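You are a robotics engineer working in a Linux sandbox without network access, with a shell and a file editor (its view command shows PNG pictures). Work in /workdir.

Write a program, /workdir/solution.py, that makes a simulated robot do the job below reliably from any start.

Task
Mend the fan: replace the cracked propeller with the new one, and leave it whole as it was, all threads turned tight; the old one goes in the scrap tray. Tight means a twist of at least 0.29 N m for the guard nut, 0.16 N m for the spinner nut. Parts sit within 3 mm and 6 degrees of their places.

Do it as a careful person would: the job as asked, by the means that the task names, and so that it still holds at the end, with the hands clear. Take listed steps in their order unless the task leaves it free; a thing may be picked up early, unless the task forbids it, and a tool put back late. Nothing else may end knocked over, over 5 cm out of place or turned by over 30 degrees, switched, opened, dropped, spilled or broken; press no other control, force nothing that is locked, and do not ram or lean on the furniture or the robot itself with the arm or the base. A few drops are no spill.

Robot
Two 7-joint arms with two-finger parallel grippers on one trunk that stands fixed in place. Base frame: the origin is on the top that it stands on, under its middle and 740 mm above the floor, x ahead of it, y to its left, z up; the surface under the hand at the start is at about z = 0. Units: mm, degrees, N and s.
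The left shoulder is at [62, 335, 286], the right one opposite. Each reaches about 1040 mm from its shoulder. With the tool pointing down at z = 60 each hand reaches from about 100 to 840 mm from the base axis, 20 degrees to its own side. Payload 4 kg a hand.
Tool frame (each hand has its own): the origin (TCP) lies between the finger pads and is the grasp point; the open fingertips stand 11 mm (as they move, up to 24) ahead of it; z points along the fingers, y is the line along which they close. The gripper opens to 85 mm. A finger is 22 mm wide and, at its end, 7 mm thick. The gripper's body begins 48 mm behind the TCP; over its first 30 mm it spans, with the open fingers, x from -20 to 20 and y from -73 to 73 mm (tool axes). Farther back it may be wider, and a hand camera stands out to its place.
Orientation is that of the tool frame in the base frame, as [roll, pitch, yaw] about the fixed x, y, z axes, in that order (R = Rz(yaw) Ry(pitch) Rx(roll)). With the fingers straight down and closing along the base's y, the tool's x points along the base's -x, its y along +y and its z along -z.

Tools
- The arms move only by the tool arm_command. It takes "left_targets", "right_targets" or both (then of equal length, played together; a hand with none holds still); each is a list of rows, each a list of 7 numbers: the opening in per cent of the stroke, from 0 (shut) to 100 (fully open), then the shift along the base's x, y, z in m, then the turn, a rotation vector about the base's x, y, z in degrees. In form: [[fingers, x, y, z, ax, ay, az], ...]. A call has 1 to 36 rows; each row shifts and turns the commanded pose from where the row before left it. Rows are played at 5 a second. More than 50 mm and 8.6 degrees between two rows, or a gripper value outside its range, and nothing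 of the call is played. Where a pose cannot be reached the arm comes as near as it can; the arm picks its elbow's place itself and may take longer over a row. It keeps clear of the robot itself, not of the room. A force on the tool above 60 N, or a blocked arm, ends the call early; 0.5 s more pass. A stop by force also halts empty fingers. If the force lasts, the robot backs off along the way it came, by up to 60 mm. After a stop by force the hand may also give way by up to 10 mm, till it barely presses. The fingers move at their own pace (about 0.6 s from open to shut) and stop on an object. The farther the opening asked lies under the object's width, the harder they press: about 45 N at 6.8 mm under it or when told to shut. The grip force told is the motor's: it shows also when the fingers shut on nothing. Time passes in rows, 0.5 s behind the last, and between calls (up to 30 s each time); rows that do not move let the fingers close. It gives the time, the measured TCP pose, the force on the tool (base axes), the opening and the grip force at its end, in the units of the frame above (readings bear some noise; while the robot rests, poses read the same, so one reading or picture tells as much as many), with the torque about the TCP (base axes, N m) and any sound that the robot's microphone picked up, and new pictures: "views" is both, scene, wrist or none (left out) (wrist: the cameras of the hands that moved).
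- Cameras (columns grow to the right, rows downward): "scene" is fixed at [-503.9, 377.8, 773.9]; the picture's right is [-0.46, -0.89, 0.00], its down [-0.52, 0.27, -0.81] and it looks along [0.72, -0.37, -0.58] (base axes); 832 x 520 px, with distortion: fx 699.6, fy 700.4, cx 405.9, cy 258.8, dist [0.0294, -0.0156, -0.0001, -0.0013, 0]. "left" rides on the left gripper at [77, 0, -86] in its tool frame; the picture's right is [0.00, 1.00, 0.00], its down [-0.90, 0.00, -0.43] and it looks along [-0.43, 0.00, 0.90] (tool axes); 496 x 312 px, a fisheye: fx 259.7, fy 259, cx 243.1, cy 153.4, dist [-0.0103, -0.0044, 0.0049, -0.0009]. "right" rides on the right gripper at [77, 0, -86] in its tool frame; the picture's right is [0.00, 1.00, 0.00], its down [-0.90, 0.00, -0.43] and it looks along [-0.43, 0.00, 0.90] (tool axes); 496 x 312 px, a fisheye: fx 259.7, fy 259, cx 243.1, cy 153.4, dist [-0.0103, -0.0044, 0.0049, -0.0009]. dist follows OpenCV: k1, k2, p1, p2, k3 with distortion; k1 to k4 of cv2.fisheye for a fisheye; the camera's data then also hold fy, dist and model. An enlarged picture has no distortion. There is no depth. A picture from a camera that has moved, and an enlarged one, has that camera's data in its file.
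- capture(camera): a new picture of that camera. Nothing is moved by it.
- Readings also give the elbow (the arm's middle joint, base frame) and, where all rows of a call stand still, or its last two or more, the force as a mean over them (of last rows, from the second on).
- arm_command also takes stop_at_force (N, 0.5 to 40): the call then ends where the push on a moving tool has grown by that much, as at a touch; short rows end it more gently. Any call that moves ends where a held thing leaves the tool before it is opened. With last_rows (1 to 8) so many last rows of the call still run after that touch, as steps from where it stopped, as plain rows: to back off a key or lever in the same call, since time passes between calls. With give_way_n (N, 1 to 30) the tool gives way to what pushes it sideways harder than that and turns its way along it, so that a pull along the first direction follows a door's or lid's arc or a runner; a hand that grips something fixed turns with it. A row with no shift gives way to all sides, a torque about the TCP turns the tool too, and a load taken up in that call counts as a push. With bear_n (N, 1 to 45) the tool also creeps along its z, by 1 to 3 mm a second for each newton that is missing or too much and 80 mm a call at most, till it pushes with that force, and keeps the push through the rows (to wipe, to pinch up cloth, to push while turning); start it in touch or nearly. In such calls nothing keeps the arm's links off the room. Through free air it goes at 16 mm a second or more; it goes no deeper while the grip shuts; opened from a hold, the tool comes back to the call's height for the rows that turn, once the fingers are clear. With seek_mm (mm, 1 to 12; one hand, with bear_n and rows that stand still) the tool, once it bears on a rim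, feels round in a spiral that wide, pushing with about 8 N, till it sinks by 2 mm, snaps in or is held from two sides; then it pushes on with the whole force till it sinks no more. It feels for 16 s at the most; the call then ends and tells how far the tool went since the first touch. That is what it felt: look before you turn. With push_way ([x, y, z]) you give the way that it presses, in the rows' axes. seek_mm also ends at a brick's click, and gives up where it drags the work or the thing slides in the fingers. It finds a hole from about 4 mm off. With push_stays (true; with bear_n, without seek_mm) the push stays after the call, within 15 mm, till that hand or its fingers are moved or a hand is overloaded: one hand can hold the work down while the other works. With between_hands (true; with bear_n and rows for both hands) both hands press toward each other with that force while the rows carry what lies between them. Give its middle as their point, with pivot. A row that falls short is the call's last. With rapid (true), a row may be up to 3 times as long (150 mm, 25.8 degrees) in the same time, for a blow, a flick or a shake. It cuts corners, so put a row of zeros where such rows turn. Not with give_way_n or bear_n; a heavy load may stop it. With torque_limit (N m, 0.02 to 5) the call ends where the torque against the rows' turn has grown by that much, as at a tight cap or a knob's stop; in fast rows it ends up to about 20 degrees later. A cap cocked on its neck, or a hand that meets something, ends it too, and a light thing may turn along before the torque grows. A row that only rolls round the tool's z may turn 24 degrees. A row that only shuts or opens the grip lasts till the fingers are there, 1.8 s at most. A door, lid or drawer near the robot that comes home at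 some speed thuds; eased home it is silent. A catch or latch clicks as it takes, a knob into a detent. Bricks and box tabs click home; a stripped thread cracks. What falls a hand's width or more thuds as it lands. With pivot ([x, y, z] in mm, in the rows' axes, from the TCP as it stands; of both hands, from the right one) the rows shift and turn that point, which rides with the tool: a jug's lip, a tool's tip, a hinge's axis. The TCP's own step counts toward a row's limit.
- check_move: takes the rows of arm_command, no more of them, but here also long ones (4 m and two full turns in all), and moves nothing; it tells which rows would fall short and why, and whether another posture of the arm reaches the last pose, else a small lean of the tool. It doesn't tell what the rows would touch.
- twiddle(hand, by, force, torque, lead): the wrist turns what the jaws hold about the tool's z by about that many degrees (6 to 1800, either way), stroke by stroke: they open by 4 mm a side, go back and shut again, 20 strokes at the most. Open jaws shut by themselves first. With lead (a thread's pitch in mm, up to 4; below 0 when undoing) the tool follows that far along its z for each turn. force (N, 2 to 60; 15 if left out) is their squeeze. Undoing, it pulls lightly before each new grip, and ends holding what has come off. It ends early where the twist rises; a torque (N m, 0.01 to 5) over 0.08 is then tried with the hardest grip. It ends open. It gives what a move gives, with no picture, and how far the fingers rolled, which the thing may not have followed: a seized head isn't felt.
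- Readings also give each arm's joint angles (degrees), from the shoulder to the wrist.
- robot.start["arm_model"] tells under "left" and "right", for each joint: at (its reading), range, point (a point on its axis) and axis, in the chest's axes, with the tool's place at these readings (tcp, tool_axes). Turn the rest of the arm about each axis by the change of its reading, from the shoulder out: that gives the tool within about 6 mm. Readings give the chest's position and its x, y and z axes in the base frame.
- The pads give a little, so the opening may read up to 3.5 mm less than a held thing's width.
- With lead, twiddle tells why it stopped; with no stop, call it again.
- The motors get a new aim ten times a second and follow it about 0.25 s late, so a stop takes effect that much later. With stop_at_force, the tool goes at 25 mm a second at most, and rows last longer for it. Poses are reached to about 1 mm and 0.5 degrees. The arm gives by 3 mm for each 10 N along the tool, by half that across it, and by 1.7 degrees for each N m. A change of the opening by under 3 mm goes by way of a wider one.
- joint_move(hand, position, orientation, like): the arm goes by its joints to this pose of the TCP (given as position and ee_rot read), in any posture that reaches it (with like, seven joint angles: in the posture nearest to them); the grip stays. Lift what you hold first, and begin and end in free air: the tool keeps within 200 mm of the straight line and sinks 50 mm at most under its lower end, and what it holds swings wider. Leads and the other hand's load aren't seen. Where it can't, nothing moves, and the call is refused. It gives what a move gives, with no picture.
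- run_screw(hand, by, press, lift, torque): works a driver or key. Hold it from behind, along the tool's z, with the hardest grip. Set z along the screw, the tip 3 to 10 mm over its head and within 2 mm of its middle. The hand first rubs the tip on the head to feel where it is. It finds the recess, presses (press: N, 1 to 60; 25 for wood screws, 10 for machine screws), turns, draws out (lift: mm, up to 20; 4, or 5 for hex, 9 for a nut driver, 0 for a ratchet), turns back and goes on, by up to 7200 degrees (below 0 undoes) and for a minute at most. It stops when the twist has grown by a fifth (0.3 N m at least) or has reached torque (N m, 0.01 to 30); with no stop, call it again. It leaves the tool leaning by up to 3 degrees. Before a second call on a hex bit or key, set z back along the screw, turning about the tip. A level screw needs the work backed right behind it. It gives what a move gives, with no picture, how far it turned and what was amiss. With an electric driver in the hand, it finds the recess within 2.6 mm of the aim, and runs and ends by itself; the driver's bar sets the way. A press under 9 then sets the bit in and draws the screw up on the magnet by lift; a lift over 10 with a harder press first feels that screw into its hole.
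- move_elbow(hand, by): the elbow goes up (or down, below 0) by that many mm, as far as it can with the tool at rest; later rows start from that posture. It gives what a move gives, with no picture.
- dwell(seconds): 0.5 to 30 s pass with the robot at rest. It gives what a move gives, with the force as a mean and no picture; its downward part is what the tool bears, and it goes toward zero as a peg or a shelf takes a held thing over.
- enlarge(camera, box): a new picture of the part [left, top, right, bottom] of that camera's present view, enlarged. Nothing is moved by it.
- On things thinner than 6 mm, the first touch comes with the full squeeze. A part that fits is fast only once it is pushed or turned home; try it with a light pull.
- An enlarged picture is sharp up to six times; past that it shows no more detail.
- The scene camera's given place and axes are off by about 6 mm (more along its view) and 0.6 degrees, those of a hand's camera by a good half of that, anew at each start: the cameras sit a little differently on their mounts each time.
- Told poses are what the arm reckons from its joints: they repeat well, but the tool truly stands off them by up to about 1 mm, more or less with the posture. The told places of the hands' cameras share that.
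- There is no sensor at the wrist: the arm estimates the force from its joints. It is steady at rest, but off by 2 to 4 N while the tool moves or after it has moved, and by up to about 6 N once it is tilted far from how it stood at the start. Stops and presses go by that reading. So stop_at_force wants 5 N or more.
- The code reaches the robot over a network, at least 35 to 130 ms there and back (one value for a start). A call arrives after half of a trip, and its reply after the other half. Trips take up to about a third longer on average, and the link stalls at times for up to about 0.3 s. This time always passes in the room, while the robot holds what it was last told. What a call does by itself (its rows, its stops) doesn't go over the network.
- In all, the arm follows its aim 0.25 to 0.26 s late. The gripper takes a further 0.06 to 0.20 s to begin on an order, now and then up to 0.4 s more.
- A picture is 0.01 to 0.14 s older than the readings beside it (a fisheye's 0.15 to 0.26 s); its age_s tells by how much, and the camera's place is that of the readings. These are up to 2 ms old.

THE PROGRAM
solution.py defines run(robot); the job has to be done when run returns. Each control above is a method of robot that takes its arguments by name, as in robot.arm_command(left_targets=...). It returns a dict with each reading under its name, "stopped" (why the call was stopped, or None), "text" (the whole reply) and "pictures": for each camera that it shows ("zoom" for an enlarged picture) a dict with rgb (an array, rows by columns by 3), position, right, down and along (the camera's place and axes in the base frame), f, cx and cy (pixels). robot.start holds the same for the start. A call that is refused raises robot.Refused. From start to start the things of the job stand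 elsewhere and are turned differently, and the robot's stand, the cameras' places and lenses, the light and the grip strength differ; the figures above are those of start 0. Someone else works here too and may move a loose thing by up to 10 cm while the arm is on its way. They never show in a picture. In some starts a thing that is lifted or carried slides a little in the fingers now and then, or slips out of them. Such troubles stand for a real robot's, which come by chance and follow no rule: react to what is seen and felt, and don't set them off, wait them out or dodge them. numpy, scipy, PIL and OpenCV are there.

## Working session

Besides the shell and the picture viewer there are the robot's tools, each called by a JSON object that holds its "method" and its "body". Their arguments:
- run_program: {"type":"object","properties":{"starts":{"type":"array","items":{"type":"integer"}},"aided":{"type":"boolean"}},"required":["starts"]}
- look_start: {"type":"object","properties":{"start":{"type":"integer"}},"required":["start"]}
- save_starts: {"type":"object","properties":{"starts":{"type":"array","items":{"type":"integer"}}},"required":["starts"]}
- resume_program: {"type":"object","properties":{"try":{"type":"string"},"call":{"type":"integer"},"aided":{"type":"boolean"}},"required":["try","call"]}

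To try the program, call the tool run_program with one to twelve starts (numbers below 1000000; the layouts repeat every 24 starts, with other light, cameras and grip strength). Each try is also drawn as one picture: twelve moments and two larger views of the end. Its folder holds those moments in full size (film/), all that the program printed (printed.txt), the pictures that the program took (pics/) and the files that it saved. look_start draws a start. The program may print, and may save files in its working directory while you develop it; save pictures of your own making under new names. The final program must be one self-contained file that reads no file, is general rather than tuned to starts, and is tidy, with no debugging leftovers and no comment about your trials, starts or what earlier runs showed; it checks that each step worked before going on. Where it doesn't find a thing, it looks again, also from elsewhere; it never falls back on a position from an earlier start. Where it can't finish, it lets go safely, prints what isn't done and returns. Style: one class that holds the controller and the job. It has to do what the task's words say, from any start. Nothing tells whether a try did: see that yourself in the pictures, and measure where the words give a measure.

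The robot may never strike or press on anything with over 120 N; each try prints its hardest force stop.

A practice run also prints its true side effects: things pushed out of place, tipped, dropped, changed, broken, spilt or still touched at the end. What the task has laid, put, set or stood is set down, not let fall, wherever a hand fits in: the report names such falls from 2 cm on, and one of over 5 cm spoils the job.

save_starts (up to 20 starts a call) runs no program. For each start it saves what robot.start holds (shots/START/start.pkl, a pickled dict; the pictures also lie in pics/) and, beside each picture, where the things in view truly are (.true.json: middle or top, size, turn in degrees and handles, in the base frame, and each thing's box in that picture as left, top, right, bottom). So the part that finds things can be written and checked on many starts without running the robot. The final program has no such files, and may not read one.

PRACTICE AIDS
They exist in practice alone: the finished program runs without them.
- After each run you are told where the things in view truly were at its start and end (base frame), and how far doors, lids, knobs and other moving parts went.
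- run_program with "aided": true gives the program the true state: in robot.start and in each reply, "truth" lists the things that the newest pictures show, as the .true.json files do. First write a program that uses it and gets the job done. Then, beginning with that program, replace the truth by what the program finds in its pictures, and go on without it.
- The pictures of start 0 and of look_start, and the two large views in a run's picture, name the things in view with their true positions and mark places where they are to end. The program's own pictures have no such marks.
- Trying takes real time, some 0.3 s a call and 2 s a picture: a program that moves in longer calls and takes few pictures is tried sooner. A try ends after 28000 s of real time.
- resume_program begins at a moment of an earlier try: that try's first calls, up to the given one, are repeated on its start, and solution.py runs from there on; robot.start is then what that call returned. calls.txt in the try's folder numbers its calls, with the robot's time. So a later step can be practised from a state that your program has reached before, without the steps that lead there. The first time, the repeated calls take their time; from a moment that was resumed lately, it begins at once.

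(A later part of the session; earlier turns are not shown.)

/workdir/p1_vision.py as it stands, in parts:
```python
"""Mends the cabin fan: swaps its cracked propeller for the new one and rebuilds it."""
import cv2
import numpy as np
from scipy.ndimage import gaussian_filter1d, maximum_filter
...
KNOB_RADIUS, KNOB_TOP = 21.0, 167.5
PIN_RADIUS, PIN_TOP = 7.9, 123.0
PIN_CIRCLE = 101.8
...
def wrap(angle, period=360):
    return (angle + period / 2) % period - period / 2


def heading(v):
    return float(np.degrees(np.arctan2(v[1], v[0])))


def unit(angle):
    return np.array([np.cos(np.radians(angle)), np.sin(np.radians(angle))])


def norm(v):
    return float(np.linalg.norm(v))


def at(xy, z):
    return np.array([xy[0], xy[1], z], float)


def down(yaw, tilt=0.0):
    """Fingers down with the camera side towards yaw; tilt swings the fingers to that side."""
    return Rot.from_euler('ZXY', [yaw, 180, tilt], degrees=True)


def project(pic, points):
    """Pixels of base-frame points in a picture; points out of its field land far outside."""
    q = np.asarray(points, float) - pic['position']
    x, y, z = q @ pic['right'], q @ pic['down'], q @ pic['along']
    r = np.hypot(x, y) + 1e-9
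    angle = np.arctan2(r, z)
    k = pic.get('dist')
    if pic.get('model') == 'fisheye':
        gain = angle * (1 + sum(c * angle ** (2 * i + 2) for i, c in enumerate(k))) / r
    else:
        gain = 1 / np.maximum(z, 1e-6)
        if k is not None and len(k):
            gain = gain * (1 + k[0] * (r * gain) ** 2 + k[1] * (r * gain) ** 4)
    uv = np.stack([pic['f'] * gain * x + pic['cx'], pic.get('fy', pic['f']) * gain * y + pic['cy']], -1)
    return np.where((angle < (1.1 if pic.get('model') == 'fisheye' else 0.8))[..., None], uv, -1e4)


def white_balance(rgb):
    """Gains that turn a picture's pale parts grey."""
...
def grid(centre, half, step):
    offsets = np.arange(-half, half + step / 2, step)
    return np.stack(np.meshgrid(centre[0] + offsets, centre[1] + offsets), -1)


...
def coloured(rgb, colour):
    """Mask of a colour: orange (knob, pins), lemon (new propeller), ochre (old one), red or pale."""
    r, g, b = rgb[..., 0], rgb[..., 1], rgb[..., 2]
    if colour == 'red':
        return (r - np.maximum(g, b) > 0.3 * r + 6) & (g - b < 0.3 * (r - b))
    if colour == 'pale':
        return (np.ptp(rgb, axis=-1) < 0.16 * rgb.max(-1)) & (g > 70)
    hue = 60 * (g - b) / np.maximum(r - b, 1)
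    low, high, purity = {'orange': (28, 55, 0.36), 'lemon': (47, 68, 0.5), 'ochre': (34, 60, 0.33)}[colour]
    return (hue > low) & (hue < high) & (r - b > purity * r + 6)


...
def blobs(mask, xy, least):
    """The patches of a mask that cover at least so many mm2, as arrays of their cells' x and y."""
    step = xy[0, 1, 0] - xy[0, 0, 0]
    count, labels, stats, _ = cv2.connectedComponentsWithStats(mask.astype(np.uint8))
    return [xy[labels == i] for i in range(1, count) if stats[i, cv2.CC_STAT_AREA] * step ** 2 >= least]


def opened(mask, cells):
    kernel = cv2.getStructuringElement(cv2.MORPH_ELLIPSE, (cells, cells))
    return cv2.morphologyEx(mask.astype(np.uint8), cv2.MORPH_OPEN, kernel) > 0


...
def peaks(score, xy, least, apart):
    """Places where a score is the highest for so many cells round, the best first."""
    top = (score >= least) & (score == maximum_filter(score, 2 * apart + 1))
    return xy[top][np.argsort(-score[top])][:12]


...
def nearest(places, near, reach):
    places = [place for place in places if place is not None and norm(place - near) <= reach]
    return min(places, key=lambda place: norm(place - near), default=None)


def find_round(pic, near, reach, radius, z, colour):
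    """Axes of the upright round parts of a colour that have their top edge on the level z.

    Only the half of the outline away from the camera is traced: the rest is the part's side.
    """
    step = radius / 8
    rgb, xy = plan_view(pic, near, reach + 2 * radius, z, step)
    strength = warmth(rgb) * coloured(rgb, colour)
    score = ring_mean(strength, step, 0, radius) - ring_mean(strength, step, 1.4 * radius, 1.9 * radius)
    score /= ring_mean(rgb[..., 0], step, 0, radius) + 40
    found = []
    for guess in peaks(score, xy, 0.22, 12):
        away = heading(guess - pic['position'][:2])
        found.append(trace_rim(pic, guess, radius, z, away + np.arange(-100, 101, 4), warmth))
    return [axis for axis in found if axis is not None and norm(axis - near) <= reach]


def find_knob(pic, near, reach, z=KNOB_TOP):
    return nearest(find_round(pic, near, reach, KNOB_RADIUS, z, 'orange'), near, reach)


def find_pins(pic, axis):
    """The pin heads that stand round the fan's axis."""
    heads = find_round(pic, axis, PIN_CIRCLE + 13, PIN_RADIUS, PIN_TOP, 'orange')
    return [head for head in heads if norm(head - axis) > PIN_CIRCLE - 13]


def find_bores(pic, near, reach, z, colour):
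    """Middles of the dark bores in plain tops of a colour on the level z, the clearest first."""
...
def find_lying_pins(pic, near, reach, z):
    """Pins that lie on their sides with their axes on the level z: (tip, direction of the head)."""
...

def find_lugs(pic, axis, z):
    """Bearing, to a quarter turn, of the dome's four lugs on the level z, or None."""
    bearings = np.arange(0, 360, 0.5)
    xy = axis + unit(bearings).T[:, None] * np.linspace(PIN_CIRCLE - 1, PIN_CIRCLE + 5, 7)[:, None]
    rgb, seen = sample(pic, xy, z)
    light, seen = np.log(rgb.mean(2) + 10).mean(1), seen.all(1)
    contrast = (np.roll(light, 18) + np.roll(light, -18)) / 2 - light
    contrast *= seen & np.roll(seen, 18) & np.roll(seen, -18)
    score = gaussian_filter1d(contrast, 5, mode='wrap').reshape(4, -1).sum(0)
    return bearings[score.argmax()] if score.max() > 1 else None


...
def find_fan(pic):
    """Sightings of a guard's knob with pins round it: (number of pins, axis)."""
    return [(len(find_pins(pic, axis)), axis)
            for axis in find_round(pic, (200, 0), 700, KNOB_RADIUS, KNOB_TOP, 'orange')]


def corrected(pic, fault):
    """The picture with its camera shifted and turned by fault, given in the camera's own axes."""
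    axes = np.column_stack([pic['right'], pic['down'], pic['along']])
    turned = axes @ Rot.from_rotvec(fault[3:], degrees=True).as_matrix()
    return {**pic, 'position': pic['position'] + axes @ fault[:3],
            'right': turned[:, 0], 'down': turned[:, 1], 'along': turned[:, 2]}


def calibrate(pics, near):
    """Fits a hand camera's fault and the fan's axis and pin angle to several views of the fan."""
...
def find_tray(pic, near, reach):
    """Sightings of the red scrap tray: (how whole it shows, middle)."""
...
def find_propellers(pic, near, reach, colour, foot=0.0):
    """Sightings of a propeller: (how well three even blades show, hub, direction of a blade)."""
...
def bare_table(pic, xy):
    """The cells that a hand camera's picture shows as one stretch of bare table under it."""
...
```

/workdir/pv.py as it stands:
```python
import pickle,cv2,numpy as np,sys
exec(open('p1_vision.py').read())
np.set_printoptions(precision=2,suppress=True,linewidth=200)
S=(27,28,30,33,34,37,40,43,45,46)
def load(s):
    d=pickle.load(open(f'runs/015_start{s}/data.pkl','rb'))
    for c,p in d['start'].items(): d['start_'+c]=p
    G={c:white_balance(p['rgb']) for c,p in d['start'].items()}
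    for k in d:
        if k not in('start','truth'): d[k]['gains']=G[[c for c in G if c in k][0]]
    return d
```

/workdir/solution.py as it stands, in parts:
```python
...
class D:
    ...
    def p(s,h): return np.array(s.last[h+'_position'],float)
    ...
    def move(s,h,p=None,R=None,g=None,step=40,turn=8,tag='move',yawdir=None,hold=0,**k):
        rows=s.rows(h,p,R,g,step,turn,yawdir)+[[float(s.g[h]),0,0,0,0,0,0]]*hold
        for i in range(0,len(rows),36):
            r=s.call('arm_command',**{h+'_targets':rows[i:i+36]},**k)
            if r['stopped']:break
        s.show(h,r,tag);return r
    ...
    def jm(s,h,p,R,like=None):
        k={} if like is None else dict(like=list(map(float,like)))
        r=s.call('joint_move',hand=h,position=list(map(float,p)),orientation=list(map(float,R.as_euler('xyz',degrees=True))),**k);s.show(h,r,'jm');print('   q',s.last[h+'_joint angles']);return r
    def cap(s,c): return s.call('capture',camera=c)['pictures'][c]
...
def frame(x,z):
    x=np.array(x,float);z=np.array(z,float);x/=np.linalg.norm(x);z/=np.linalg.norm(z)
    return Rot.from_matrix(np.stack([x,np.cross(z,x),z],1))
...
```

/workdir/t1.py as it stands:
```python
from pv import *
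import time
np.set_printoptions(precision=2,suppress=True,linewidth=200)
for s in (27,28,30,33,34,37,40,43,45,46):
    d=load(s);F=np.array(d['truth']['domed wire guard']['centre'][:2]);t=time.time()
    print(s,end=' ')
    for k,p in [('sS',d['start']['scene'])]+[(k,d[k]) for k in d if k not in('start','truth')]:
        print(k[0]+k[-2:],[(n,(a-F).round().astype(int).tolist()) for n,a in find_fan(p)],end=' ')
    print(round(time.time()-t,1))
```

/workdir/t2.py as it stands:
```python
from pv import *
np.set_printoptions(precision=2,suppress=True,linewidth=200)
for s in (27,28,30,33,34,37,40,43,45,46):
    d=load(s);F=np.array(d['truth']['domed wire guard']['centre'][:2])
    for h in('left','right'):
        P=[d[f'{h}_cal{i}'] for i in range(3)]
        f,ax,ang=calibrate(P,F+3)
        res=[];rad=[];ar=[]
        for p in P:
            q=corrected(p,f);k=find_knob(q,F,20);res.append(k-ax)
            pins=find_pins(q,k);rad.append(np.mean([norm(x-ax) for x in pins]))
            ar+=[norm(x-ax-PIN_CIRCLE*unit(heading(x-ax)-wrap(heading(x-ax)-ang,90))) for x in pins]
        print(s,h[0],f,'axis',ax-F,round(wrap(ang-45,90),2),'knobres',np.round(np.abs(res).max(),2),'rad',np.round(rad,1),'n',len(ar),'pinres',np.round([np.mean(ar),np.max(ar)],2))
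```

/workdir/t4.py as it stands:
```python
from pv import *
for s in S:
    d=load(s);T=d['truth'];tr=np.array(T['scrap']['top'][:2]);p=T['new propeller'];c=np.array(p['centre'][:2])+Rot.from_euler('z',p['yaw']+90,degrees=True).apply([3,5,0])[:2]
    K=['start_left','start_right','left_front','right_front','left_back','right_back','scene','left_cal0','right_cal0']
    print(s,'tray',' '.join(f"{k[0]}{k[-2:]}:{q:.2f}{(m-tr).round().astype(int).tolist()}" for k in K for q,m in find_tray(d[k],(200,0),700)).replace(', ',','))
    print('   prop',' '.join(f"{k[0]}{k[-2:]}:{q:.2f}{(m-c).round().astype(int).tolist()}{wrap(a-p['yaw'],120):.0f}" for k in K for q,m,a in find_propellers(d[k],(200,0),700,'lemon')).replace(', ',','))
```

```bash
cd /workdir && python3 - <<'EOF'
s=open('p1_vision.py').read()
s=s.replace("""    hue = 60 * (g - b) / np.maximum(r - b, 1)
    low, high, purity = {'orange': (28, 55, 0.36), 'lemon': (47, 68, 0.5), 'ochre': (34, 60, 0.33)}[colour]
""","""    hue = 60 * (g - b) / np.maximum(r - b, 1) - 5 * (r > 235)  # glare makes all of them yellower
    low, high, purity = {'orange': (28, 50.5, 0.4), 'lemon': (47, 68, 0.5), 'ochre': (34, 60, 0.33)}[colour]
""")
s=s.replace("peaks(score, xy, 0.22, 12)","peaks(score, xy, 0.35, 12)")
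s=s.replace("""    \"\"\"The pin heads that stand round the fan's axis.\"\"\"
    heads = find_round(pic, axis, PIN_CIRCLE + 13, PIN_RADIUS, PIN_TOP, 'orange')
    return [head for head in heads if norm(head - axis) > PIN_CIRCLE - 13]
""","""    \"\"\"The pin heads that stand round the fan's axis, whole quarter turns apart.\"\"\"
    heads = [head for head in find_round(pic, axis, PIN_CIRCLE + 13, PIN_RADIUS, PIN_TOP, 'orange')
             if norm(head - axis) > PIN_CIRCLE - 13]
    return max(([head for head in heads if abs(wrap(heading(head - axis) - heading(first - axis), 90)) < 8]
                for first in heads), key=len, default=[])
""")
open('p1_vision.py','w').write(s)
EOF
time python3 t2.py; python3 t1.py | cut -c1-330; python3 t4.py | cut -c1-260
```

```text
27 l [-3.07  4.54  1.49  0.07  0.14  0.16] axis [0.41 0.59] -0.42 knobres 0.35 rad [102.  101.8 101.7] n 10 pinres [0.43 0.78]
27 r [-0.23  1.18  8.42 -0.54  0.07  0.01] axis [-1.33  0.59] 0.35 knobres 0.34 rad [101.5 102.  102. ] n 11 pinres [0.41 0.78]
28 l [-0.86 -5.09  1.82  0.04 -0.14 -0.08] axis [-0.94  0.24] -0.47 knobres 0.35 rad [101.7 102.1 101.7] n 11 pinres [0.45 0.87]
28 r [-1.44  0.62 -0.87  0.07  0.26  0.13] axis [0.28 0.46] -0.19 knobres 0.32 rad [101.6 101.7 102.2] n 11 pinres [0.44 1.52]
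30 l [-1.6  -1.12 -4.03 -0.23 -0.22 -0.14] axis [0.44 1.06] -0.12 knobres 0.39 rad [101.6 101.8 102. ] n 12 pinres [0.64 1.29]
30 r [ 1.88 -0.44  4.03 -0.05  0.44  0.21] axis [-0.58 -0.3 ] -0.12 knobres 0.33 rad [101.6 101.8 101.9] n 11 pinres [0.48 0.81]
33 l [ 1.29  0.69 -3.13  0.16  0.35  0.19] axis [-1.83 -0.64] -0.32 knobres 0.67 rad [101.4 101.8 102. ] n 11 pinres [0.77 1.52]
33 r [-1.67 -0.36  6.62 -0.06  0.1   0.1 ] axis [ 0.89 -0.12] -0.33 knobres 0.87 rad [101.6 101.4 102.1] n 11 pinres [0.64 1.34]
34 l [ 2.05  0.56 -4.46  0.07 -0.79 -0.32] axis [ 0.32 -0.58] -0.17 knobres 0.48 rad [101.6 101.9 102. ] n 11 pinres [0.79 1.58]
34 r [-0.8   3.56  0.23 -0.02  0.11  0.03] axis [-0.81  0.88] -0.1 knobres 0.27 rad [101.5 101.8 101.9] n 12 pinres [0.46 0.84]
37 l [ 2.93  2.49  0.62 -0.17 -0.01 -0.03] axis [-0.   -0.66] 0.01 knobres 0.56 rad [101.6 101.7 101.9] n 12 pinres [0.36 0.78]
37 r [-0.89 -0.53 -3.26 -0.08  0.49  0.21] axis [0.23 0.23] 0.02 knobres 0.71 rad [101.6 101.7 102.1] n 11 pinres [0.54 0.89]
40 l [ 1.79  3.31 -2.37 -0.27 -0.21 -0.12] axis [0.4  0.53] 0.13 knobres 0.45 rad [101.4 102.  102.1] n 10 pinres [0.51 0.86]
40 r [ 1.96  2.95  5.87 -0.45  0.01  0.03] axis [-1.03  0.34] 0.08 knobres 0.34 rad [101.5 101.4 102.4] n 10 pinres [0.75 1.34]
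43 l [ 0.79  4.11 -4.54  0.1   0.13  0.04] axis [1.2  0.57] 0.14 knobres 0.21 rad [101.7 102.1 101.7] n 12 pinres [0.54 1.01]
43 r [ 2.49  0.2  -1.78 -0.36  0.17  0.07] axis [-0.19  0.03] -0.16 knobres 0.49 rad [101.7 101.6 101.9] n 10 pinres [0.58 1.  ]
45 l [-2.62  1.99  3.24  0.    0.04  0.05] axis [-1.28  0.43] -0.22 knobres 0.41 rad [101.7 101.8 102.1] n 10 pinres [0.49 1.19]
45 r [ 0.42  2.1  -3.05 -0.38  0.33  0.17] axis [ 0.46 -0.74] -0.33 knobres 0.3 rad [101.6 102.1 101.8] n 11 pinres [0.47 1.27]
46 l [ 1.22  2.31 -0.71 -0.15 -0.06 -0.  ] axis [0.   1.15] -0.14 knobres 0.17 rad [101.4 102.  101.9] n 10 pinres [0.55 1.11]
46 r [ 4.01 -0.3   0.59  0.05 -0.08 -0.1 ] axis [-1.09 -0.3 ] -0.13 knobres 0.56 rad [101.6 101.8 101.9] n 12 pinres [0.44 0.85]
27 ssS [(3, [-1, -7])] lnt [(1, [5, -6])] rnt [(1, [-2, 7])] lck [(0, [6, -1])] rck [(0, [2, 9])] sne [(2, [-1, -7])] ll0 [(4, [0, -4])] ll1 [(3, [-5, 0])] ll2 [(3, [6, -1])] rl0 [(3, [0, 6])] rl1 [(4, [1, 0])] rl2 [(3, [-4, 2])] sne [(3, [-1, -7])] sht [] sft [] 1.8
28 ssS [(1, [-2, -12])] lnt [(2, [-13, -5])] rnt [(0, [1, 2])] lck [(1, [-18, -13])] rck [(0, [1, 3])] sne [(1, [-2, -12])] ll0 [(4, [-4, 5])] ll1 [(4, [3, 5])] ll2 [(3, [-7, -2])] rl0 [(3, [1, 1])] rl1 [(4, [1, 0])] rl2 [(4, [0, 1])] sne [(1, [-2, -12])] sht [] sft [] 1.8
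30 ssS [(3, [3, -2])] lnt [(0, [0, 4]), (0, [74, 104])] rnt [] lck [(1, [-4, 2]), (0, [79, 109])] rck [(1, [-2, 7])] sne [(4, [4, -2])] ll0 [(3, [-2, 1])] ll1 [(4, [0, 3])] ll2 [(4, [0, -1])] rl0 [(4, [-4, 2])] rl1 [(4, [0, 3])] rl2 [(3, [-2, -3])] sne [(3, [3, -2])] sht [] sft [] 1.9
33 ssS [(3, [-5, 5])] lnt [(0, [0, 8]), (0, [76, 96])] rnt [(0, [0, 5])] lck [(1, [-7, 3]), (0, [77, 94])] rck [(1, [-1, 4])] sne [(1, [-5, 5])] ll0 [(3, [2, 1])] ll1 [(4, [-2, -3])] ll2 [(4, [-2, 2])] rl0 [(4, [2, 1])] rl1 [(4, [0, -2])] rl2 [(3, [2, 1])] sne [(3, [-5, 5])] sht [] sft [] 1.8
34 ssS [(2, [-7, 11])] lnt [] rnt [(0, [6, -2])] lck [(1, [-2, 0])] rck [(0, [5, -1])] sne [(0, [-7, 10])] ll0 [(4, [-2, -1])] ll1 [(3, [0, -1])] ll2 [(4, [1, -1])] rl0 [(4, [0, 5]), (1, [-78, -178])] rl1 [(4, [3, 0])] rl2 [(4, [-5, 3])] sne [(2, [-7, 11])] sht [] sft [] 1.8
37 ssS [(1, [-5, 9])] lnt [(0, [3, 2]), (0, [77, 103])] rnt [] lck [(1, [6, 2]), (0, [86, 108])] rck [(1, [-1, 3])] sne [(2, [-4, 8])] ll0 [(3, [4, -3])] ll1 [(3, [-3, -5])] ll2 [(4, [3, 2])] rl0 [(4, [-1, 1])] rl1 [(4, [0, 1])] rl2 [(3, [0, 0])] sne [(1, [-5, 9])] sht [] sft [] 1.8
40 ssS [(2, [3, 4])] lnt [] rnt [(0, [9, -1])] lck [(2, [7, 4])] rck [] sne [(2, [3, 4])] ll0 [(3, [3, -3])] ll1 [(3, [-3, -3])] ll2 [(4, [5, 3])] rl0 [(4, [-2, 7])] rl1 [(4, [4, 2])] rl2 [(3, [-6, 0])] sne [(2, [3, 4])] sht [] sft [] 1.6
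43 ssS [(2, [3, 15])] lnt [(0, [7, 8]), (0, [79, 108])] rnt [] lck [(1, [6, 10]), (0, [86, 112])] rck [(2, [1, 3])] sne [(3, [3, 16])] ll0 [(4, [3, -2])] ll1 [(4, [-3, -2])] ll2 [(4, [5, 2])] rl0 [(4, [-2, 4])] rl1 [(4, [2, 2])] rl2 [(2, [-3, -1])] sne [(2, [3, 15])] sht [] sft [] 1.9
45 ssS [(2, [-18, 4])] lnt [(1, [-2, -4])] rnt [(3, [8, 5])] lck [(2, [-2, -5])] rck [(2, [5, 1])] sne [(2, [-18, 5])] ll0 [(3, [-2, -3])] ll1 [(3, [-5, 1])] ll2 [(4, [1, -2])] rl0 [(4, [1, 3])] rl1 [(4, [5, -1])] rl2 [(3, [-3, 0])] sne [(2, [-18, 4])] sht [] sft [] 1.8
46 ssS [(3, [5, -9])] lnt [] rnt [(0, [1, 4])] lck [(2, [2, 1])] rck [(0, [0, 3])] sne [(4, [5, -9])] ll0 [(4, [2, -1])] ll1 [(3, [-2, -1])] ll2 [(4, [3, 3])] rl0 [(3, [-4, 1])] rl1 [(4, [-2, 3])] rl2 [(4, [-2, -4])] sne [(3, [5, -9])] sht [] sft [] 1.9
27 tray sft:0.97[-9,9] sht:0.99[-9,0] lnt:0.94[5,3] rnt:0.98[5,5] lck:0.94[6,5] rck:0.97[8,5] sne:0.95[-7,-8] rl0:0.95[2,11]
   prop lnt:0.78[11,4]8 rnt:0.68[11,-4]3 lck:0.76[11,4]6 rck:0.90[13,0]5 sne:1.00[-1,-6]5 rl0:1.01[1,10]6
28 tray sft:0.96[-1,0] sht:0.98[0,-3] lnt:0.94[-12,-3] rnt:0.98[3,1] lck:0.90[-15,-13] rck:0.98[2,1] sne:0.82[-13,0] rl0:0.96[-3,4]
   prop lnt:0.98[-12,-2]6 rnt:0.90[4,2]8 lck:0.93[-18,-14]5 rck:0.74[12,0]6 sne:1.02[-4,-14]5 rl0:1.00[0,6]5
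30 tray sft:0.97[-1,8] sht:0.99[-1,-6] lnt:0.63[-59,46] rnt:0.99[2,3] rck:0.97[0,3] sne:0.62[10,-69] rl0:0.94[-5,6]
   prop lnt:0.54[3,19]1 rnt:0.70[3,5]5 lck:0.58[-7,19]1 rck:1.01[5,5]5 sne:1.03[5,-3]5 rl0:0.51[1,7]5
33 tray sft:0.81[17,-6] sht:0.99[1,3] lnt:0.91[0,16] rnt:1.00[1,-2] lck:0.88[-11,12] rck:0.99[0,-3] sne:0.96[-12,4] rl0:0.94[2,0]
   prop lnt:0.50[55,15]50 rnt:0.77[9,1]4 lck:0.46[-13,-3]3 rck:1.00[-1,-1]6 sne:0.93[-9,1]4 ll0:0.98[3,1]5 rl0:1.02[-1,3]5
34 tray sft:0.58[3,92] sht:0.49[68,5] lnt:0.94[0,7] rnt:0.98[4,-3] lck:0.93[-2,5] rck:0.98[4,-1] sne:0.95[-14,8] rl0:0.93[-2,11]
   prop lnt:0.98[6,9]6 rnt:0.84[10,-3]7 lck:0.97[2,5]6 rck:0.72[14,-3]6 sne:0.87[-12,9]2 rl0:0.95[2,11]5
37 tray sft:0.43[74,1] sht:0.73[27,1] lnt:0.88[4,8] rnt:0.99[1,4] lck:0.90[7,11] rck:0.99[-2,4] sne:0.90[-8,2] rl0:0.98[-4,6]
   prop lnt:0.71[9,8]5 rnt:0.66[7,2]6 lck:0.69[7,12]7 rck:0.64[-9,6]10 sne:0.99[-7,-2]5 ll0:0.96[5,-6]5 rl0:0.86[-3,2]6
40 tray sht:0.42[52,-9] lnt:0.93[9,8] rnt:0.99[8,-2] lck:0.93[8,10] rck:0.99[8,1] sne:0.97[5,1] rl0:0.95[1,12]
   prop lnt:0.46[15,15]-4 rnt:0.74[15,-3]5 lck:0.84[13,9]6 rck:0.99[9,1]6 sne:1.04[3,1]5 rl0:0.87[-1,11]7
43 tray sft:0.99[0,3] sht:0.85[11,2] lnt:0.91[7,14] rnt:0.99[3,4] lck:0.92[6,18] rck:0.99[0,5] sne:0.99[6,16] rl0:0.98[-2,6]
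   prop sft:0.68[2,10]5 rck:1.01[4,10]4 rl0:0.67[-4,18]6
45 tray sht:0.52[79,-4] lnt:0.97[-2,0] rnt:0.96[9,-2] lck:0.96[-1,1] rck:0.95[9,-2] sne:0.60[-38,-44] ll0:0.97[-3,-2]
   prop sft:1.02[-5,3]4 sht:1.02[-5,-7]4 lnt:0.93[-1,-1]6 rnt:1.00[3,1]4 lck:0.98[-3,1]6 rck:0.84[1,1]5 sne:0.93[-19,-5]6 ll0:0.40[3,5]12 rl0:0.93[-3,5]5
46 tray sht:0.98[-1,-5] lnt:0.93[5,8] rnt:0.99[1,3] lck:0.92[5,8] rck:0.99[1,1] sne:0.92[2,-11] rl0:0.95[-5,3]
   prop lnt:0.95[5,9]6 rnt:0.85[3,5]8 lck:0.95[5,9]6 rck:0.58[11,1]6 sne:0.55[7,-9]-3 rl0:0.97[-5,5]5
real	0m7.561s
user	0m7.428s
sys	0m0.319s
```

```bash
cd /workdir && python3 - <<'EOF'
import pickle,json
d=pickle.load(open('shots/0/start.pkl','rb'))
print(d.keys());print({k:(v if k!='rgb' else v.shape) for k,v in d['pictures']['left'].items()});print(d['arm_model']['left']);print(d['text'][:1500])
print(open('runs/014_start0/pics/032_zoom.json').read())
EOF
grep -h -i "reach\|short" runs/*/printed.txt | cut -c1-700 | head -8; grep -h " tw " runs/00[89]*/printed.txt | cut -c1-330 | head; cat runs/014_start0/calls.txt | head -5
```

```text
dict_keys(['stopped', 'text', 'time_s', 'left_position', 'left_ee_rot', 'left_wrist_force', 'left_wrist_torque', 'left_gripper_width', 'left_finger_force', 'left_joint angles', 'left_elbow', 'right_position', 'right_ee_rot', 'right_wrist_force', 'right_wrist_torque', 'right_gripper_width', 'right_finger_force', 'right_joint angles', 'right_elbow', 'chest position', 'chest axes', 'pictures', 'arm_model'])
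{'position': array([253.5, 181.2, 507.9]), 'right': array([-3.e-04,  1.e+00, -1.e-04]), 'down': array([9.031e-01, 3.000e-04, 4.294e-01]), 'along': array([ 0.4294,  0.    , -0.9031]), 'f': 259.7, 'cx': 243.1, 'cy': 153.4, 'fy': 259.0, 'dist': array([-0.0103, -0.0044,  0.0049, -0.0009]), 'model': 'fisheye', 'age_s': 0.173, 'rgb': (312, 496, 3)}
{'at': [22.57, -0.47, -6.07, 85.86, -0.07, 94.6, 151.32], 'range': [[-175.0, 175.0], [-126.0, 126.0], [-175.0, 175.0], [2.0, 145.0], [-175.0, 175.0], [-117.0, 117.0], [-175.0, 175.0]], 'point': [[60.0, 330.0, -128.3], [62.1, 335.0, 0.0], [62.9, 341.5, 210.4], [58.3, 336.6, 420.8], [237.6, 231.4, 437.5], [330.2, 180.6, 446.0], [330.0, 180.4, 278.5]], 'axis': [[0.0, 0.0, -1.0], [0.3838, 0.9234, 0.0], [-0.0075, 0.0031, 1.0], [0.4793, 0.8776, 0.0009], [0.8748, -0.4778, 0.0802], [0.4794, 0.8776, -0.0004], [-0.0001, -0.0003, -1.0]], 'slides': [False, False, False, False, False, False, False], 'tcp': [330.0, 180.3, 136.5], 'tool_axes': [[-1.0, -0.0006, 0.0001], [-0.0006, 1.0, -0.0003], [-0.0001, -0.0003, -1.0]]}
time_s: 0.0
left_position: [330.0, 180.6, 422.5]
left_ee_rot: [180.0, 0.0, -179.9]
left_wrist_force: [0.0, 0.0, 0.0]
left_wrist_torque: [0.0, 0.0, 0.0]
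left_gripper_width: 85.2
left_finger_force: 0.1
left_joint angles: [22.6, -0.5, -6.1, 85.9, -0.1, 94.6, 151.3]
left_elbow: [58.0, 337.0, 707.0]
right_position: [355.3, -121.8, 390.5]
right_ee_rot: [-179.9, -0.2, -180.0]
right_wrist_force: [0.0, 0.0, 0.0]
right_wrist_torque: [0.0, 0.0, 0.0]
right_gripper_width: 85.2
right_finger_force: 0.0
right_joint angles: [12.1, 8.0, -27.0, 83.5, 3.6, 89.5, 141.1]
right_elbow: [116.1, -323.9, 702.9]
chest position: [0.0, 0.0, 286.0]
chest axes: [[1.0, 0.0004, 0.0], [-0.0004, 1.0, 0.0], [0.0, 0.0, 1.0]]
{"position": [406.3, -399.8, 146.8], "right": [0.0009, -1.0, 0.0004], "down": [-0.9018, -0.0006, 0.4321], "along": [-0.4321, -0.0007, -0.9018], "f": 769.7, "cx": 243.1, "cy": 220.1, "age_s": 0.215}
[6] move t=9.7 left p=[190.0, 73.4, 244.9] r=[-180.0, 0.0, 65.3] F=[0.7, 0.9, -1.0] T=[-0.31, 0.06, 0.14] w=85.2 ff=0.1 stop=None ['left hand out of reach, approached as far as the arm can: row 4 (row 4: joint 1, 7 at its end (1 is at the shoulder); short by 4.0 mm and 5.0 degrees)', "left joints allow a turn about the tool's z of: [0.0, -300.0]"]
[9] move t=10.6 left p=[200.2, 87.1, 221.0] r=[-180.0, 0.9, 60.5] F=[0.4, 0.1, -1.3] T=[-0.19, -0.05, 0.14] w=85.2 ff=0.1 stop=None ['left hand out of reach, approached as far as the arm can: row 1 (row 1: joint 1, 7 at its end (1 is at the shoulder); short by 9.0 mm and 2.0 degrees)', "left joints allow a turn about the tool's z of: [0.0, -360.0]"]
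[12] move t=11.5 left p=[205.1, 94.0, 220.1] r=[179.5, 0.8, 57.9] F=[0.6, 0.2, -1.5] T=[-0.29, 0.03, 0.18] w=85.2 ff=0.1 stop=None ['left hand out of reach, approached as far as the arm can: row 1 (row 1: joint 1, 7 at its end (1 is at the shoulder); short by 15.0 mm and 6.0 degrees)', "left joints allow a turn about the tool's z of: [0.0, -360.0]"]
[88, -22] -135 left hand would fall short: row 1, 2 (row 1: joint 1 at its end (1 is at the shoulder); short by 105.0 mm and 106.0 degrees; another posture of the arm reaches the last pose)
[88, -22] -90 left hand would fall short: row 1, 2 (row 1: joint 1, 7 at its end (1 is at the shoulder); short by 165.0 mm and 148.0 degrees; another posture of the arm reaches the last pose)
[88, -22] -45 left hand would fall short: row 1, 2 (row 1: joint 1, 7 at its end (1 is at the shoulder); short by 165.0 mm and 102.0 degrees; another posture of the arm reaches the last pose)
[88, -22] 0 left hand would fall short: row 1, 2 (row 1: joint 1, 7 at its end (1 is at the shoulder); short by 164.0 mm and 58.0 degrees; another posture of the arm reaches the last pose)
[88, -22] 45 left hand would fall short: row 1, 2 (row 1: joint 1, 7 at its end (1 is at the shoulder); short by 162.0 mm and 13.0 degrees; another posture of the arm reaches the last pose)
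[1] tw t=129.6 right p=[159.8, 48.9, 153.6] r=[-179.9, 0.1, -105.2] F=[-1.8, -0.1, 0.9] T=[0.1, -0.28, -0.01] w=43.2 ff=0.1 stop=None ['fingers rolled: -360.0', 'strokes: 3']
[3] tw t=166.6 right p=[160.3, 49.2, 154.9] r=[179.3, 0.3, -105.2] F=[-1.1, -1.5, 0.5] T=[0.28, 0.0, 0.09] w=42.0 ff=0.1 stop=None ['fingers rolled: -360.0', 'strokes: 3']
[5] tw t=203.3 right p=[160.1, 48.5, 156.8] r=[179.1, 0.0, -105.2] F=[-0.3, -0.5, 0.2] T=[0.26, -0.07, 0.03] w=42.0 ff=0.0 stop=None ['fingers rolled: -360.0', 'strokes: 3']
[7] tw t=240.3 right p=[160.1, 49.1, 159.1] r=[179.2, -0.3, -105.0] F=[-1.8, -0.5, 0.1] T=[0.17, -0.26, 0.12] w=42.0 ff=0.0 stop=None ['fingers rolled: -360.0', 'strokes: 3']
[9] tw t=277.4 right p=[160.3, 49.3, 161.5] r=[179.2, -0.6, -105.0] F=[-0.8, -0.6, 0.8] T=[0.26, -0.09, 0.11] w=42.0 ff=0.0 stop=None ['fingers rolled: -360.0', 'strokes: 3']
[11] tw t=312.2 right p=[160.0, 49.2, 168.2] r=[179.7, -0.7, -105.4] F=[-1.5, -0.7, 1.0] T=[0.28, -0.29, 0.09] w=28.9 ff=44.7 stop=it has come off its thread and is still held ['fingers rolled: -360.0', 'strokes: 3', 'stopped: it has come off its thread and is still held']
1 3.0 s arm_command
2 6.4 s arm_command
3 8.7 s arm_command
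4 10.1 s arm_command
5 11.5 s arm_command
```

```bash
cd /workdir && cat > p2_job.py <<'EOF'


HANDS = ('left', 'right')
OTHER = {'left': 'right', 'right': 'left'}
SIDE = {'left': 1, 'right': -1}
BASE = {hand: np.array([60.0, 330.0 * SIDE[hand]]) for hand in HANDS}
SHOULDER_Z, WRIST, FINGERTIP = 286.0, 309.5, 23.3
UP = np.array([0.0, 0.0, 1.0])
CRUISE = 290.0  # the lowest point of a hand or its load travels above all that stands on the table
# Balls round the hand and wrist: x, y, z in the tool frame, and radius.
HAND_BALLS = np.array([(0, 25, 0, 18), (0, -25, 0, 18), (0, 45, -50, 22), (0, -45, -50, 22),
                       (80, 0, -95, 32), (0, 0, -120, 45), (0, 0, -210, 48), (0, 0, -300, 50)], float)
TABLE = grid((0, 0), 1000, 5.0)

# width: between the pads; gap: the opening on the way; bite: height over the part's foot of the
# point between the fingertips; seat: the foot's height in the fan; entry: how far over the seat
# it begins to go on; top: height of its bore or knob edge; radius: the room that it needs.
Part = namedtuple('Part', 'width gap bite seat entry top radius')
PARTS = {'dome': Part(41.2, 62, 54.7, 103.7, 20, 63.8, 112),
         'spinner nut': Part(29.2, 46, 7.5, 125, 11, 18.5, 16),
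         'washer': Part(21.8, 36, 4.3, 120, 16, 5, 12),
         'old propeller': Part(30.5, 48, 21.5, 94, 42, 26, 80),
         'new propeller': Part(30.5, 48, 21.5, 94, 42, 26, 80),
         'guard nut': Part(48, 64, 4.5, 73, 0, 12, 24),
         'pin': Part(15.4, 28, 20, 97, 14, 26, 16)}
BITE = np.array([0.0, 0.0, 20.0])
SHANK_WIDTH, LYING_PIN = 5.6, np.array([2.0, 0.0, 25.3])
MEETING = np.array([380.0, 0.0, 350.0])
GUARD_TORQUE, SPINNER_TORQUE = 0.37, 0.23
TRIES = 4


def kind(name):
    return 'pin' if name.startswith('pin') else name


class FanMender:
    """Takes the fan apart, swaps the propeller and builds the fan up again.

    A step that does not come off raises RuntimeError and is then tried afresh.
    """

    def __init__(self, robot):
        self.robot = robot
        self.readings = dict(robot.start)
        pictures = robot.start['pictures']
        self.gains = {camera: white_balance(pic['rgb']) for camera, pic in pictures.items()}
        self.first = {hand: (pictures[hand], *self.pose(hand)) for hand in HANDS}
        self.fault = {camera: np.zeros(6) for camera in pictures}
        self.aim = {hand: self.pose(hand) for hand in HANDS}
        self.gap = dict.fromkeys(HANDS, 85.0)
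        self.load = dict.fromkeys(HANDS)
        self.resting = dict.fromkeys(HANDS, False)
        self.heard = ''
        self.views = []
        self.fan = self.main = self.bare = self.blade = None
        self.axis, self.lugs = {}, {}  # the fan's axis and its pins' bearing, as each arm reckons them
        self.holes = {}
        self.where = {}  # last known places of the things that are not in the fan
        self.turn = {}

    # Readings and pictures

    def call(self, control, **arguments):
        reply = getattr(self.robot, control)(**arguments)
        self.readings.update({key: value for key, value in reply.items() if key.startswith(HANDS)})
        self.heard += ' '.join(line for line in reply['text'].splitlines() if line.startswith('heard'))
        return reply

    def pose(self, hand):
        return (np.array(self.readings[hand + '_position'], float),
                Rot.from_euler('xyz', self.readings[hand + '_ee_rot'], degrees=True))

    def width(self, hand):
        return self.readings[hand + '_gripper_width']

    def look(self, camera, point=None, half=None):
        """A picture; with a point, a hand camera's enlarged one of so many mm round that point."""
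        if point is None:
            pic = self.call('capture', camera=camera)['pictures'][camera]
        else:
            lens, position, rotation = self.first[camera]
            now, turned = self.pose(camera)
            seen_first = position + (rotation * turned.inv()).apply(point - now)
            size = np.array(lens['rgb'].shape[1::-1])
            span = np.clip(lens['f'] * half / norm(seen_first - lens['position']), 42, size[1] / 2)
            middle = np.clip(project(corrected(lens, self.fault[camera]), seen_first), span, size - span)
            box = [int(edge) for edge in (*(middle - span), *(middle + span))]
            pic = self.call('enlarge', camera=camera, box=box)['pictures']['zoom']
        return corrected({**pic, 'gains': self.gains[camera]}, self.fault[camera])

    # Motion

    def follow(self, hand, poses, **options):
        """Plays the tool through the poses; False if a touch ended the move."""
        rows, (position, rotation) = [], self.aim[hand]
        for ahead, turned in poses:
            rows.append([self.gap[hand] / 0.85, *((ahead - position) / 1000).tolist(),
                         *(turned * rotation.inv()).as_rotvec(degrees=True).tolist()])
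            position, rotation = ahead, turned
        self.aim[hand], self.resting[hand] = (position, rotation), False
        for first in range(0, len(rows), 36):
            reply = self.call('arm_command', **{hand + '_targets': rows[first:first + 36]}, **options)
            short = 'out of reach' in reply['text']
            if short or reply['stopped'] or 'bear_n' in options:
                self.aim[hand] = self.pose(hand)
            self.check_load(hand)
            if reply['stopped'] and options:
                return False
            if reply['stopped'] or (short and norm(self.pose(hand)[0] - poses[min(first + 35, len(rows) - 1)][0]) > 8):
                raise RuntimeError(f'the {hand} arm did not get through')
        return True

    def move(self, hand, position, rotation=None, step=40, **options):
        """Goes straight to a pose."""
        start, facing = self.aim[hand]
        turn = np.zeros(3) if rotation is None else (facing.inv() * rotation).as_rotvec(degrees=True)
        count = int(max(norm(position - start) / step, norm(turn) / 8)) + 1
        shares = [*np.arange(1, count + 1) / count, 1]
        return self.follow(hand, [(start + share * (position - start),
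                                   facing * Rot.from_rotvec(share * turn, degrees=True))
                                  for share in shares], **options)

    def settle(self, hand, position, rotation):
        """Steers out what the measured pose still lacks of the wanted one."""
        for _ in range(4):
            now, facing = self.pose(hand)
            shift, turn = position - now, rotation * facing.inv()
            if norm(shift[:2]) < 0.3 and abs(shift[2]) < 0.6 and turn.magnitude() < np.radians(0.3):
                return
            self.move(hand, self.aim[hand][0] + 0.85 * shift, turn * self.aim[hand][1])

    def grip(self, hand, gap):
        self.gap[hand] = gap
        self.follow(hand, [self.aim[hand]] * 2)

    def cruise(self, hand):
        load = self.load[hand]
        return CRUISE + max(FINGERTIP + 10, load.foot[2] if load else 0)

    def swing(self, hand, position, rotation):
        """Goes round the arm's own base to a pose, turning the wrist the way that it has room for."""
        start, facing = self.aim[hand]
        ends = [(heading(p[:2] - BASE[hand]), norm(p[:2] - BASE[hand]), p[2]) for p in (start, position)]
        yaws = [heading(r.apply((1, 0, 0))) for r in (facing, rotation)]
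        twist = -SIDE[hand] * self.readings[hand + '_joint angles'][6]
        spin = ends[1][0] - ends[0][0] + wrap(yaws[1] - ends[1][0]) - twist
        spin += wrap(yaws[1] - yaws[0] - spin)
        rest = ((Rot.from_euler('z', spin, degrees=True) * facing).inv() * rotation).as_rotvec(degrees=True)
        change = np.subtract(ends[1], ends[0])
        length = norm([np.radians(change[0]) * max(ends[0][1], ends[1][1]), *change[1:]])
        count = int(max(length / 40, (abs(spin) + norm(rest)) / 8)) + 1
        poses = []
        for share in [*np.arange(1, count + 1) / count, 1]:
            bearing, radius, z = ends[0] + share * change
            poses.append((at(BASE[hand] + radius * unit(bearing), z),
                          Rot.from_euler('z', share * spin, degrees=True) * facing
                          * Rot.from_rotvec(share * rest, degrees=True)))
        self.follow(hand, poses)

    def rise(self, hand):
        position = self.aim[hand][0]
        if position[2] < self.cruise(hand) - 3:
            self.move(hand, at(position, self.cruise(hand)))

    def fly(self, hand, position, rotation):
        """Takes the tool up, over the things on the table, and down to a pose in free air."""
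        self.rest(OTHER[hand])
        self.rise(hand)
        self.swing(hand, at(position, max(position[2], self.cruise(hand))), rotation)
        if position[2] < self.cruise(hand):
            self.move(hand, position)

    def rest(self, hand):
        """Brings an arm up and to its own side, out of the other one's way."""
        if self.resting[hand]:
            return
        crowded = self.fan is not None and norm(self.fan - BASE[hand]) < 320
        bearing = 30 * SIDE[hand] * crowded
        position, rotation = at(BASE[hand] + 280 * unit(bearing), 430), down(bearing)
        self.rise(hand)
        self.swing(hand, position, rotation)
        if abs(self.readings[hand + '_joint angles'][2]) > 25 and not self.load[hand]:
            self.call('joint_move', hand=hand, position=position.tolist(),
                      orientation=rotation.as_euler('xyz', degrees=True).tolist(),
                      like=[-bearing, -4.5, 0, 88.4, 0, 96, 0])
            self.aim[hand] = self.pose(hand)
        self.resting[hand] = True

    def lower(self, hand, z, force=6):
        """Lowers the tool gently to a height or till it touches; returns how far short it ended."""
        for _ in range(3):
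            before = self.readings[hand + '_wrist_force'][2]
            position = self.aim[hand][0]
            if self.move(hand, position + (z - self.pose(hand)[0][2]) * UP, step=4, stop_at_force=force):
                break
            if self.readings[hand + '_wrist_force'][2] > before + 1 or self.pose(hand)[0][2] < z + 3:
                break
        return self.pose(hand)[0][2] - z

    # Room for the hands

    def distance_from(self, taken):
        return cv2.distanceTransform((~taken).astype(np.uint8), cv2.DIST_L2, 5) * 5

    def near(self, xy, radius):
        return np.linalg.norm(TABLE - xy, axis=2) < radius

    def map_table(self):
        """Notes how far each cell lies from whatever is neither bare table nor a known thing."""
        known = self.near(self.fan, 165) | self.near((0, 0), 140)
        for xy in (*BASE.values(), *self.where.values()):
            known |= self.near(xy, 150)
        self.room = self.distance_from(~opened(~(self.bare | known), 3) == 0)

    def clearance(self, position, rotation):
        """The least gap between the hand and the robot's own posts or what else stands tall."""
        balls = position + rotation.apply(HAND_BALLS[:, :3])
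        posts = [((0, 0), 25, 2000), ((0, 0), 75, 130), (BASE['left'], 55, 480), (BASE['right'], 55, 480)]
        gaps = [np.maximum(np.linalg.norm(balls[:, :2] - xy, axis=1) - radius, balls[:, 2] - top)
                for xy, radius, top in posts]
        columns, rows = np.round((balls[:, :2] - TABLE[0, 0]) / 5).astype(int).clip(0, len(TABLE) - 1).T
        gaps.append(np.maximum(self.room[rows, columns], balls[:, 2] - CRUISE + 20))
        return (np.min(gaps, axis=0) - HAND_BALLS[:, 3]).min()

    def stance(self, hand, point, offset, tilt=0, yaws=None):
        """Merit and rotation of the best way to bring a point of the tool to a point of the room."""
        bearing = heading(point[:2] - BASE[hand])
        best = (-np.inf, None)
        for yaw in bearing + np.arange(-120, 121, 15) if yaws is None else yaws:
            rotation = down(yaw, tilt)
            position = point - rotation.apply(offset)
            wrist = position - rotation.apply((0, 0, WRIST)) - at(BASE[hand], SHOULDER_Z)
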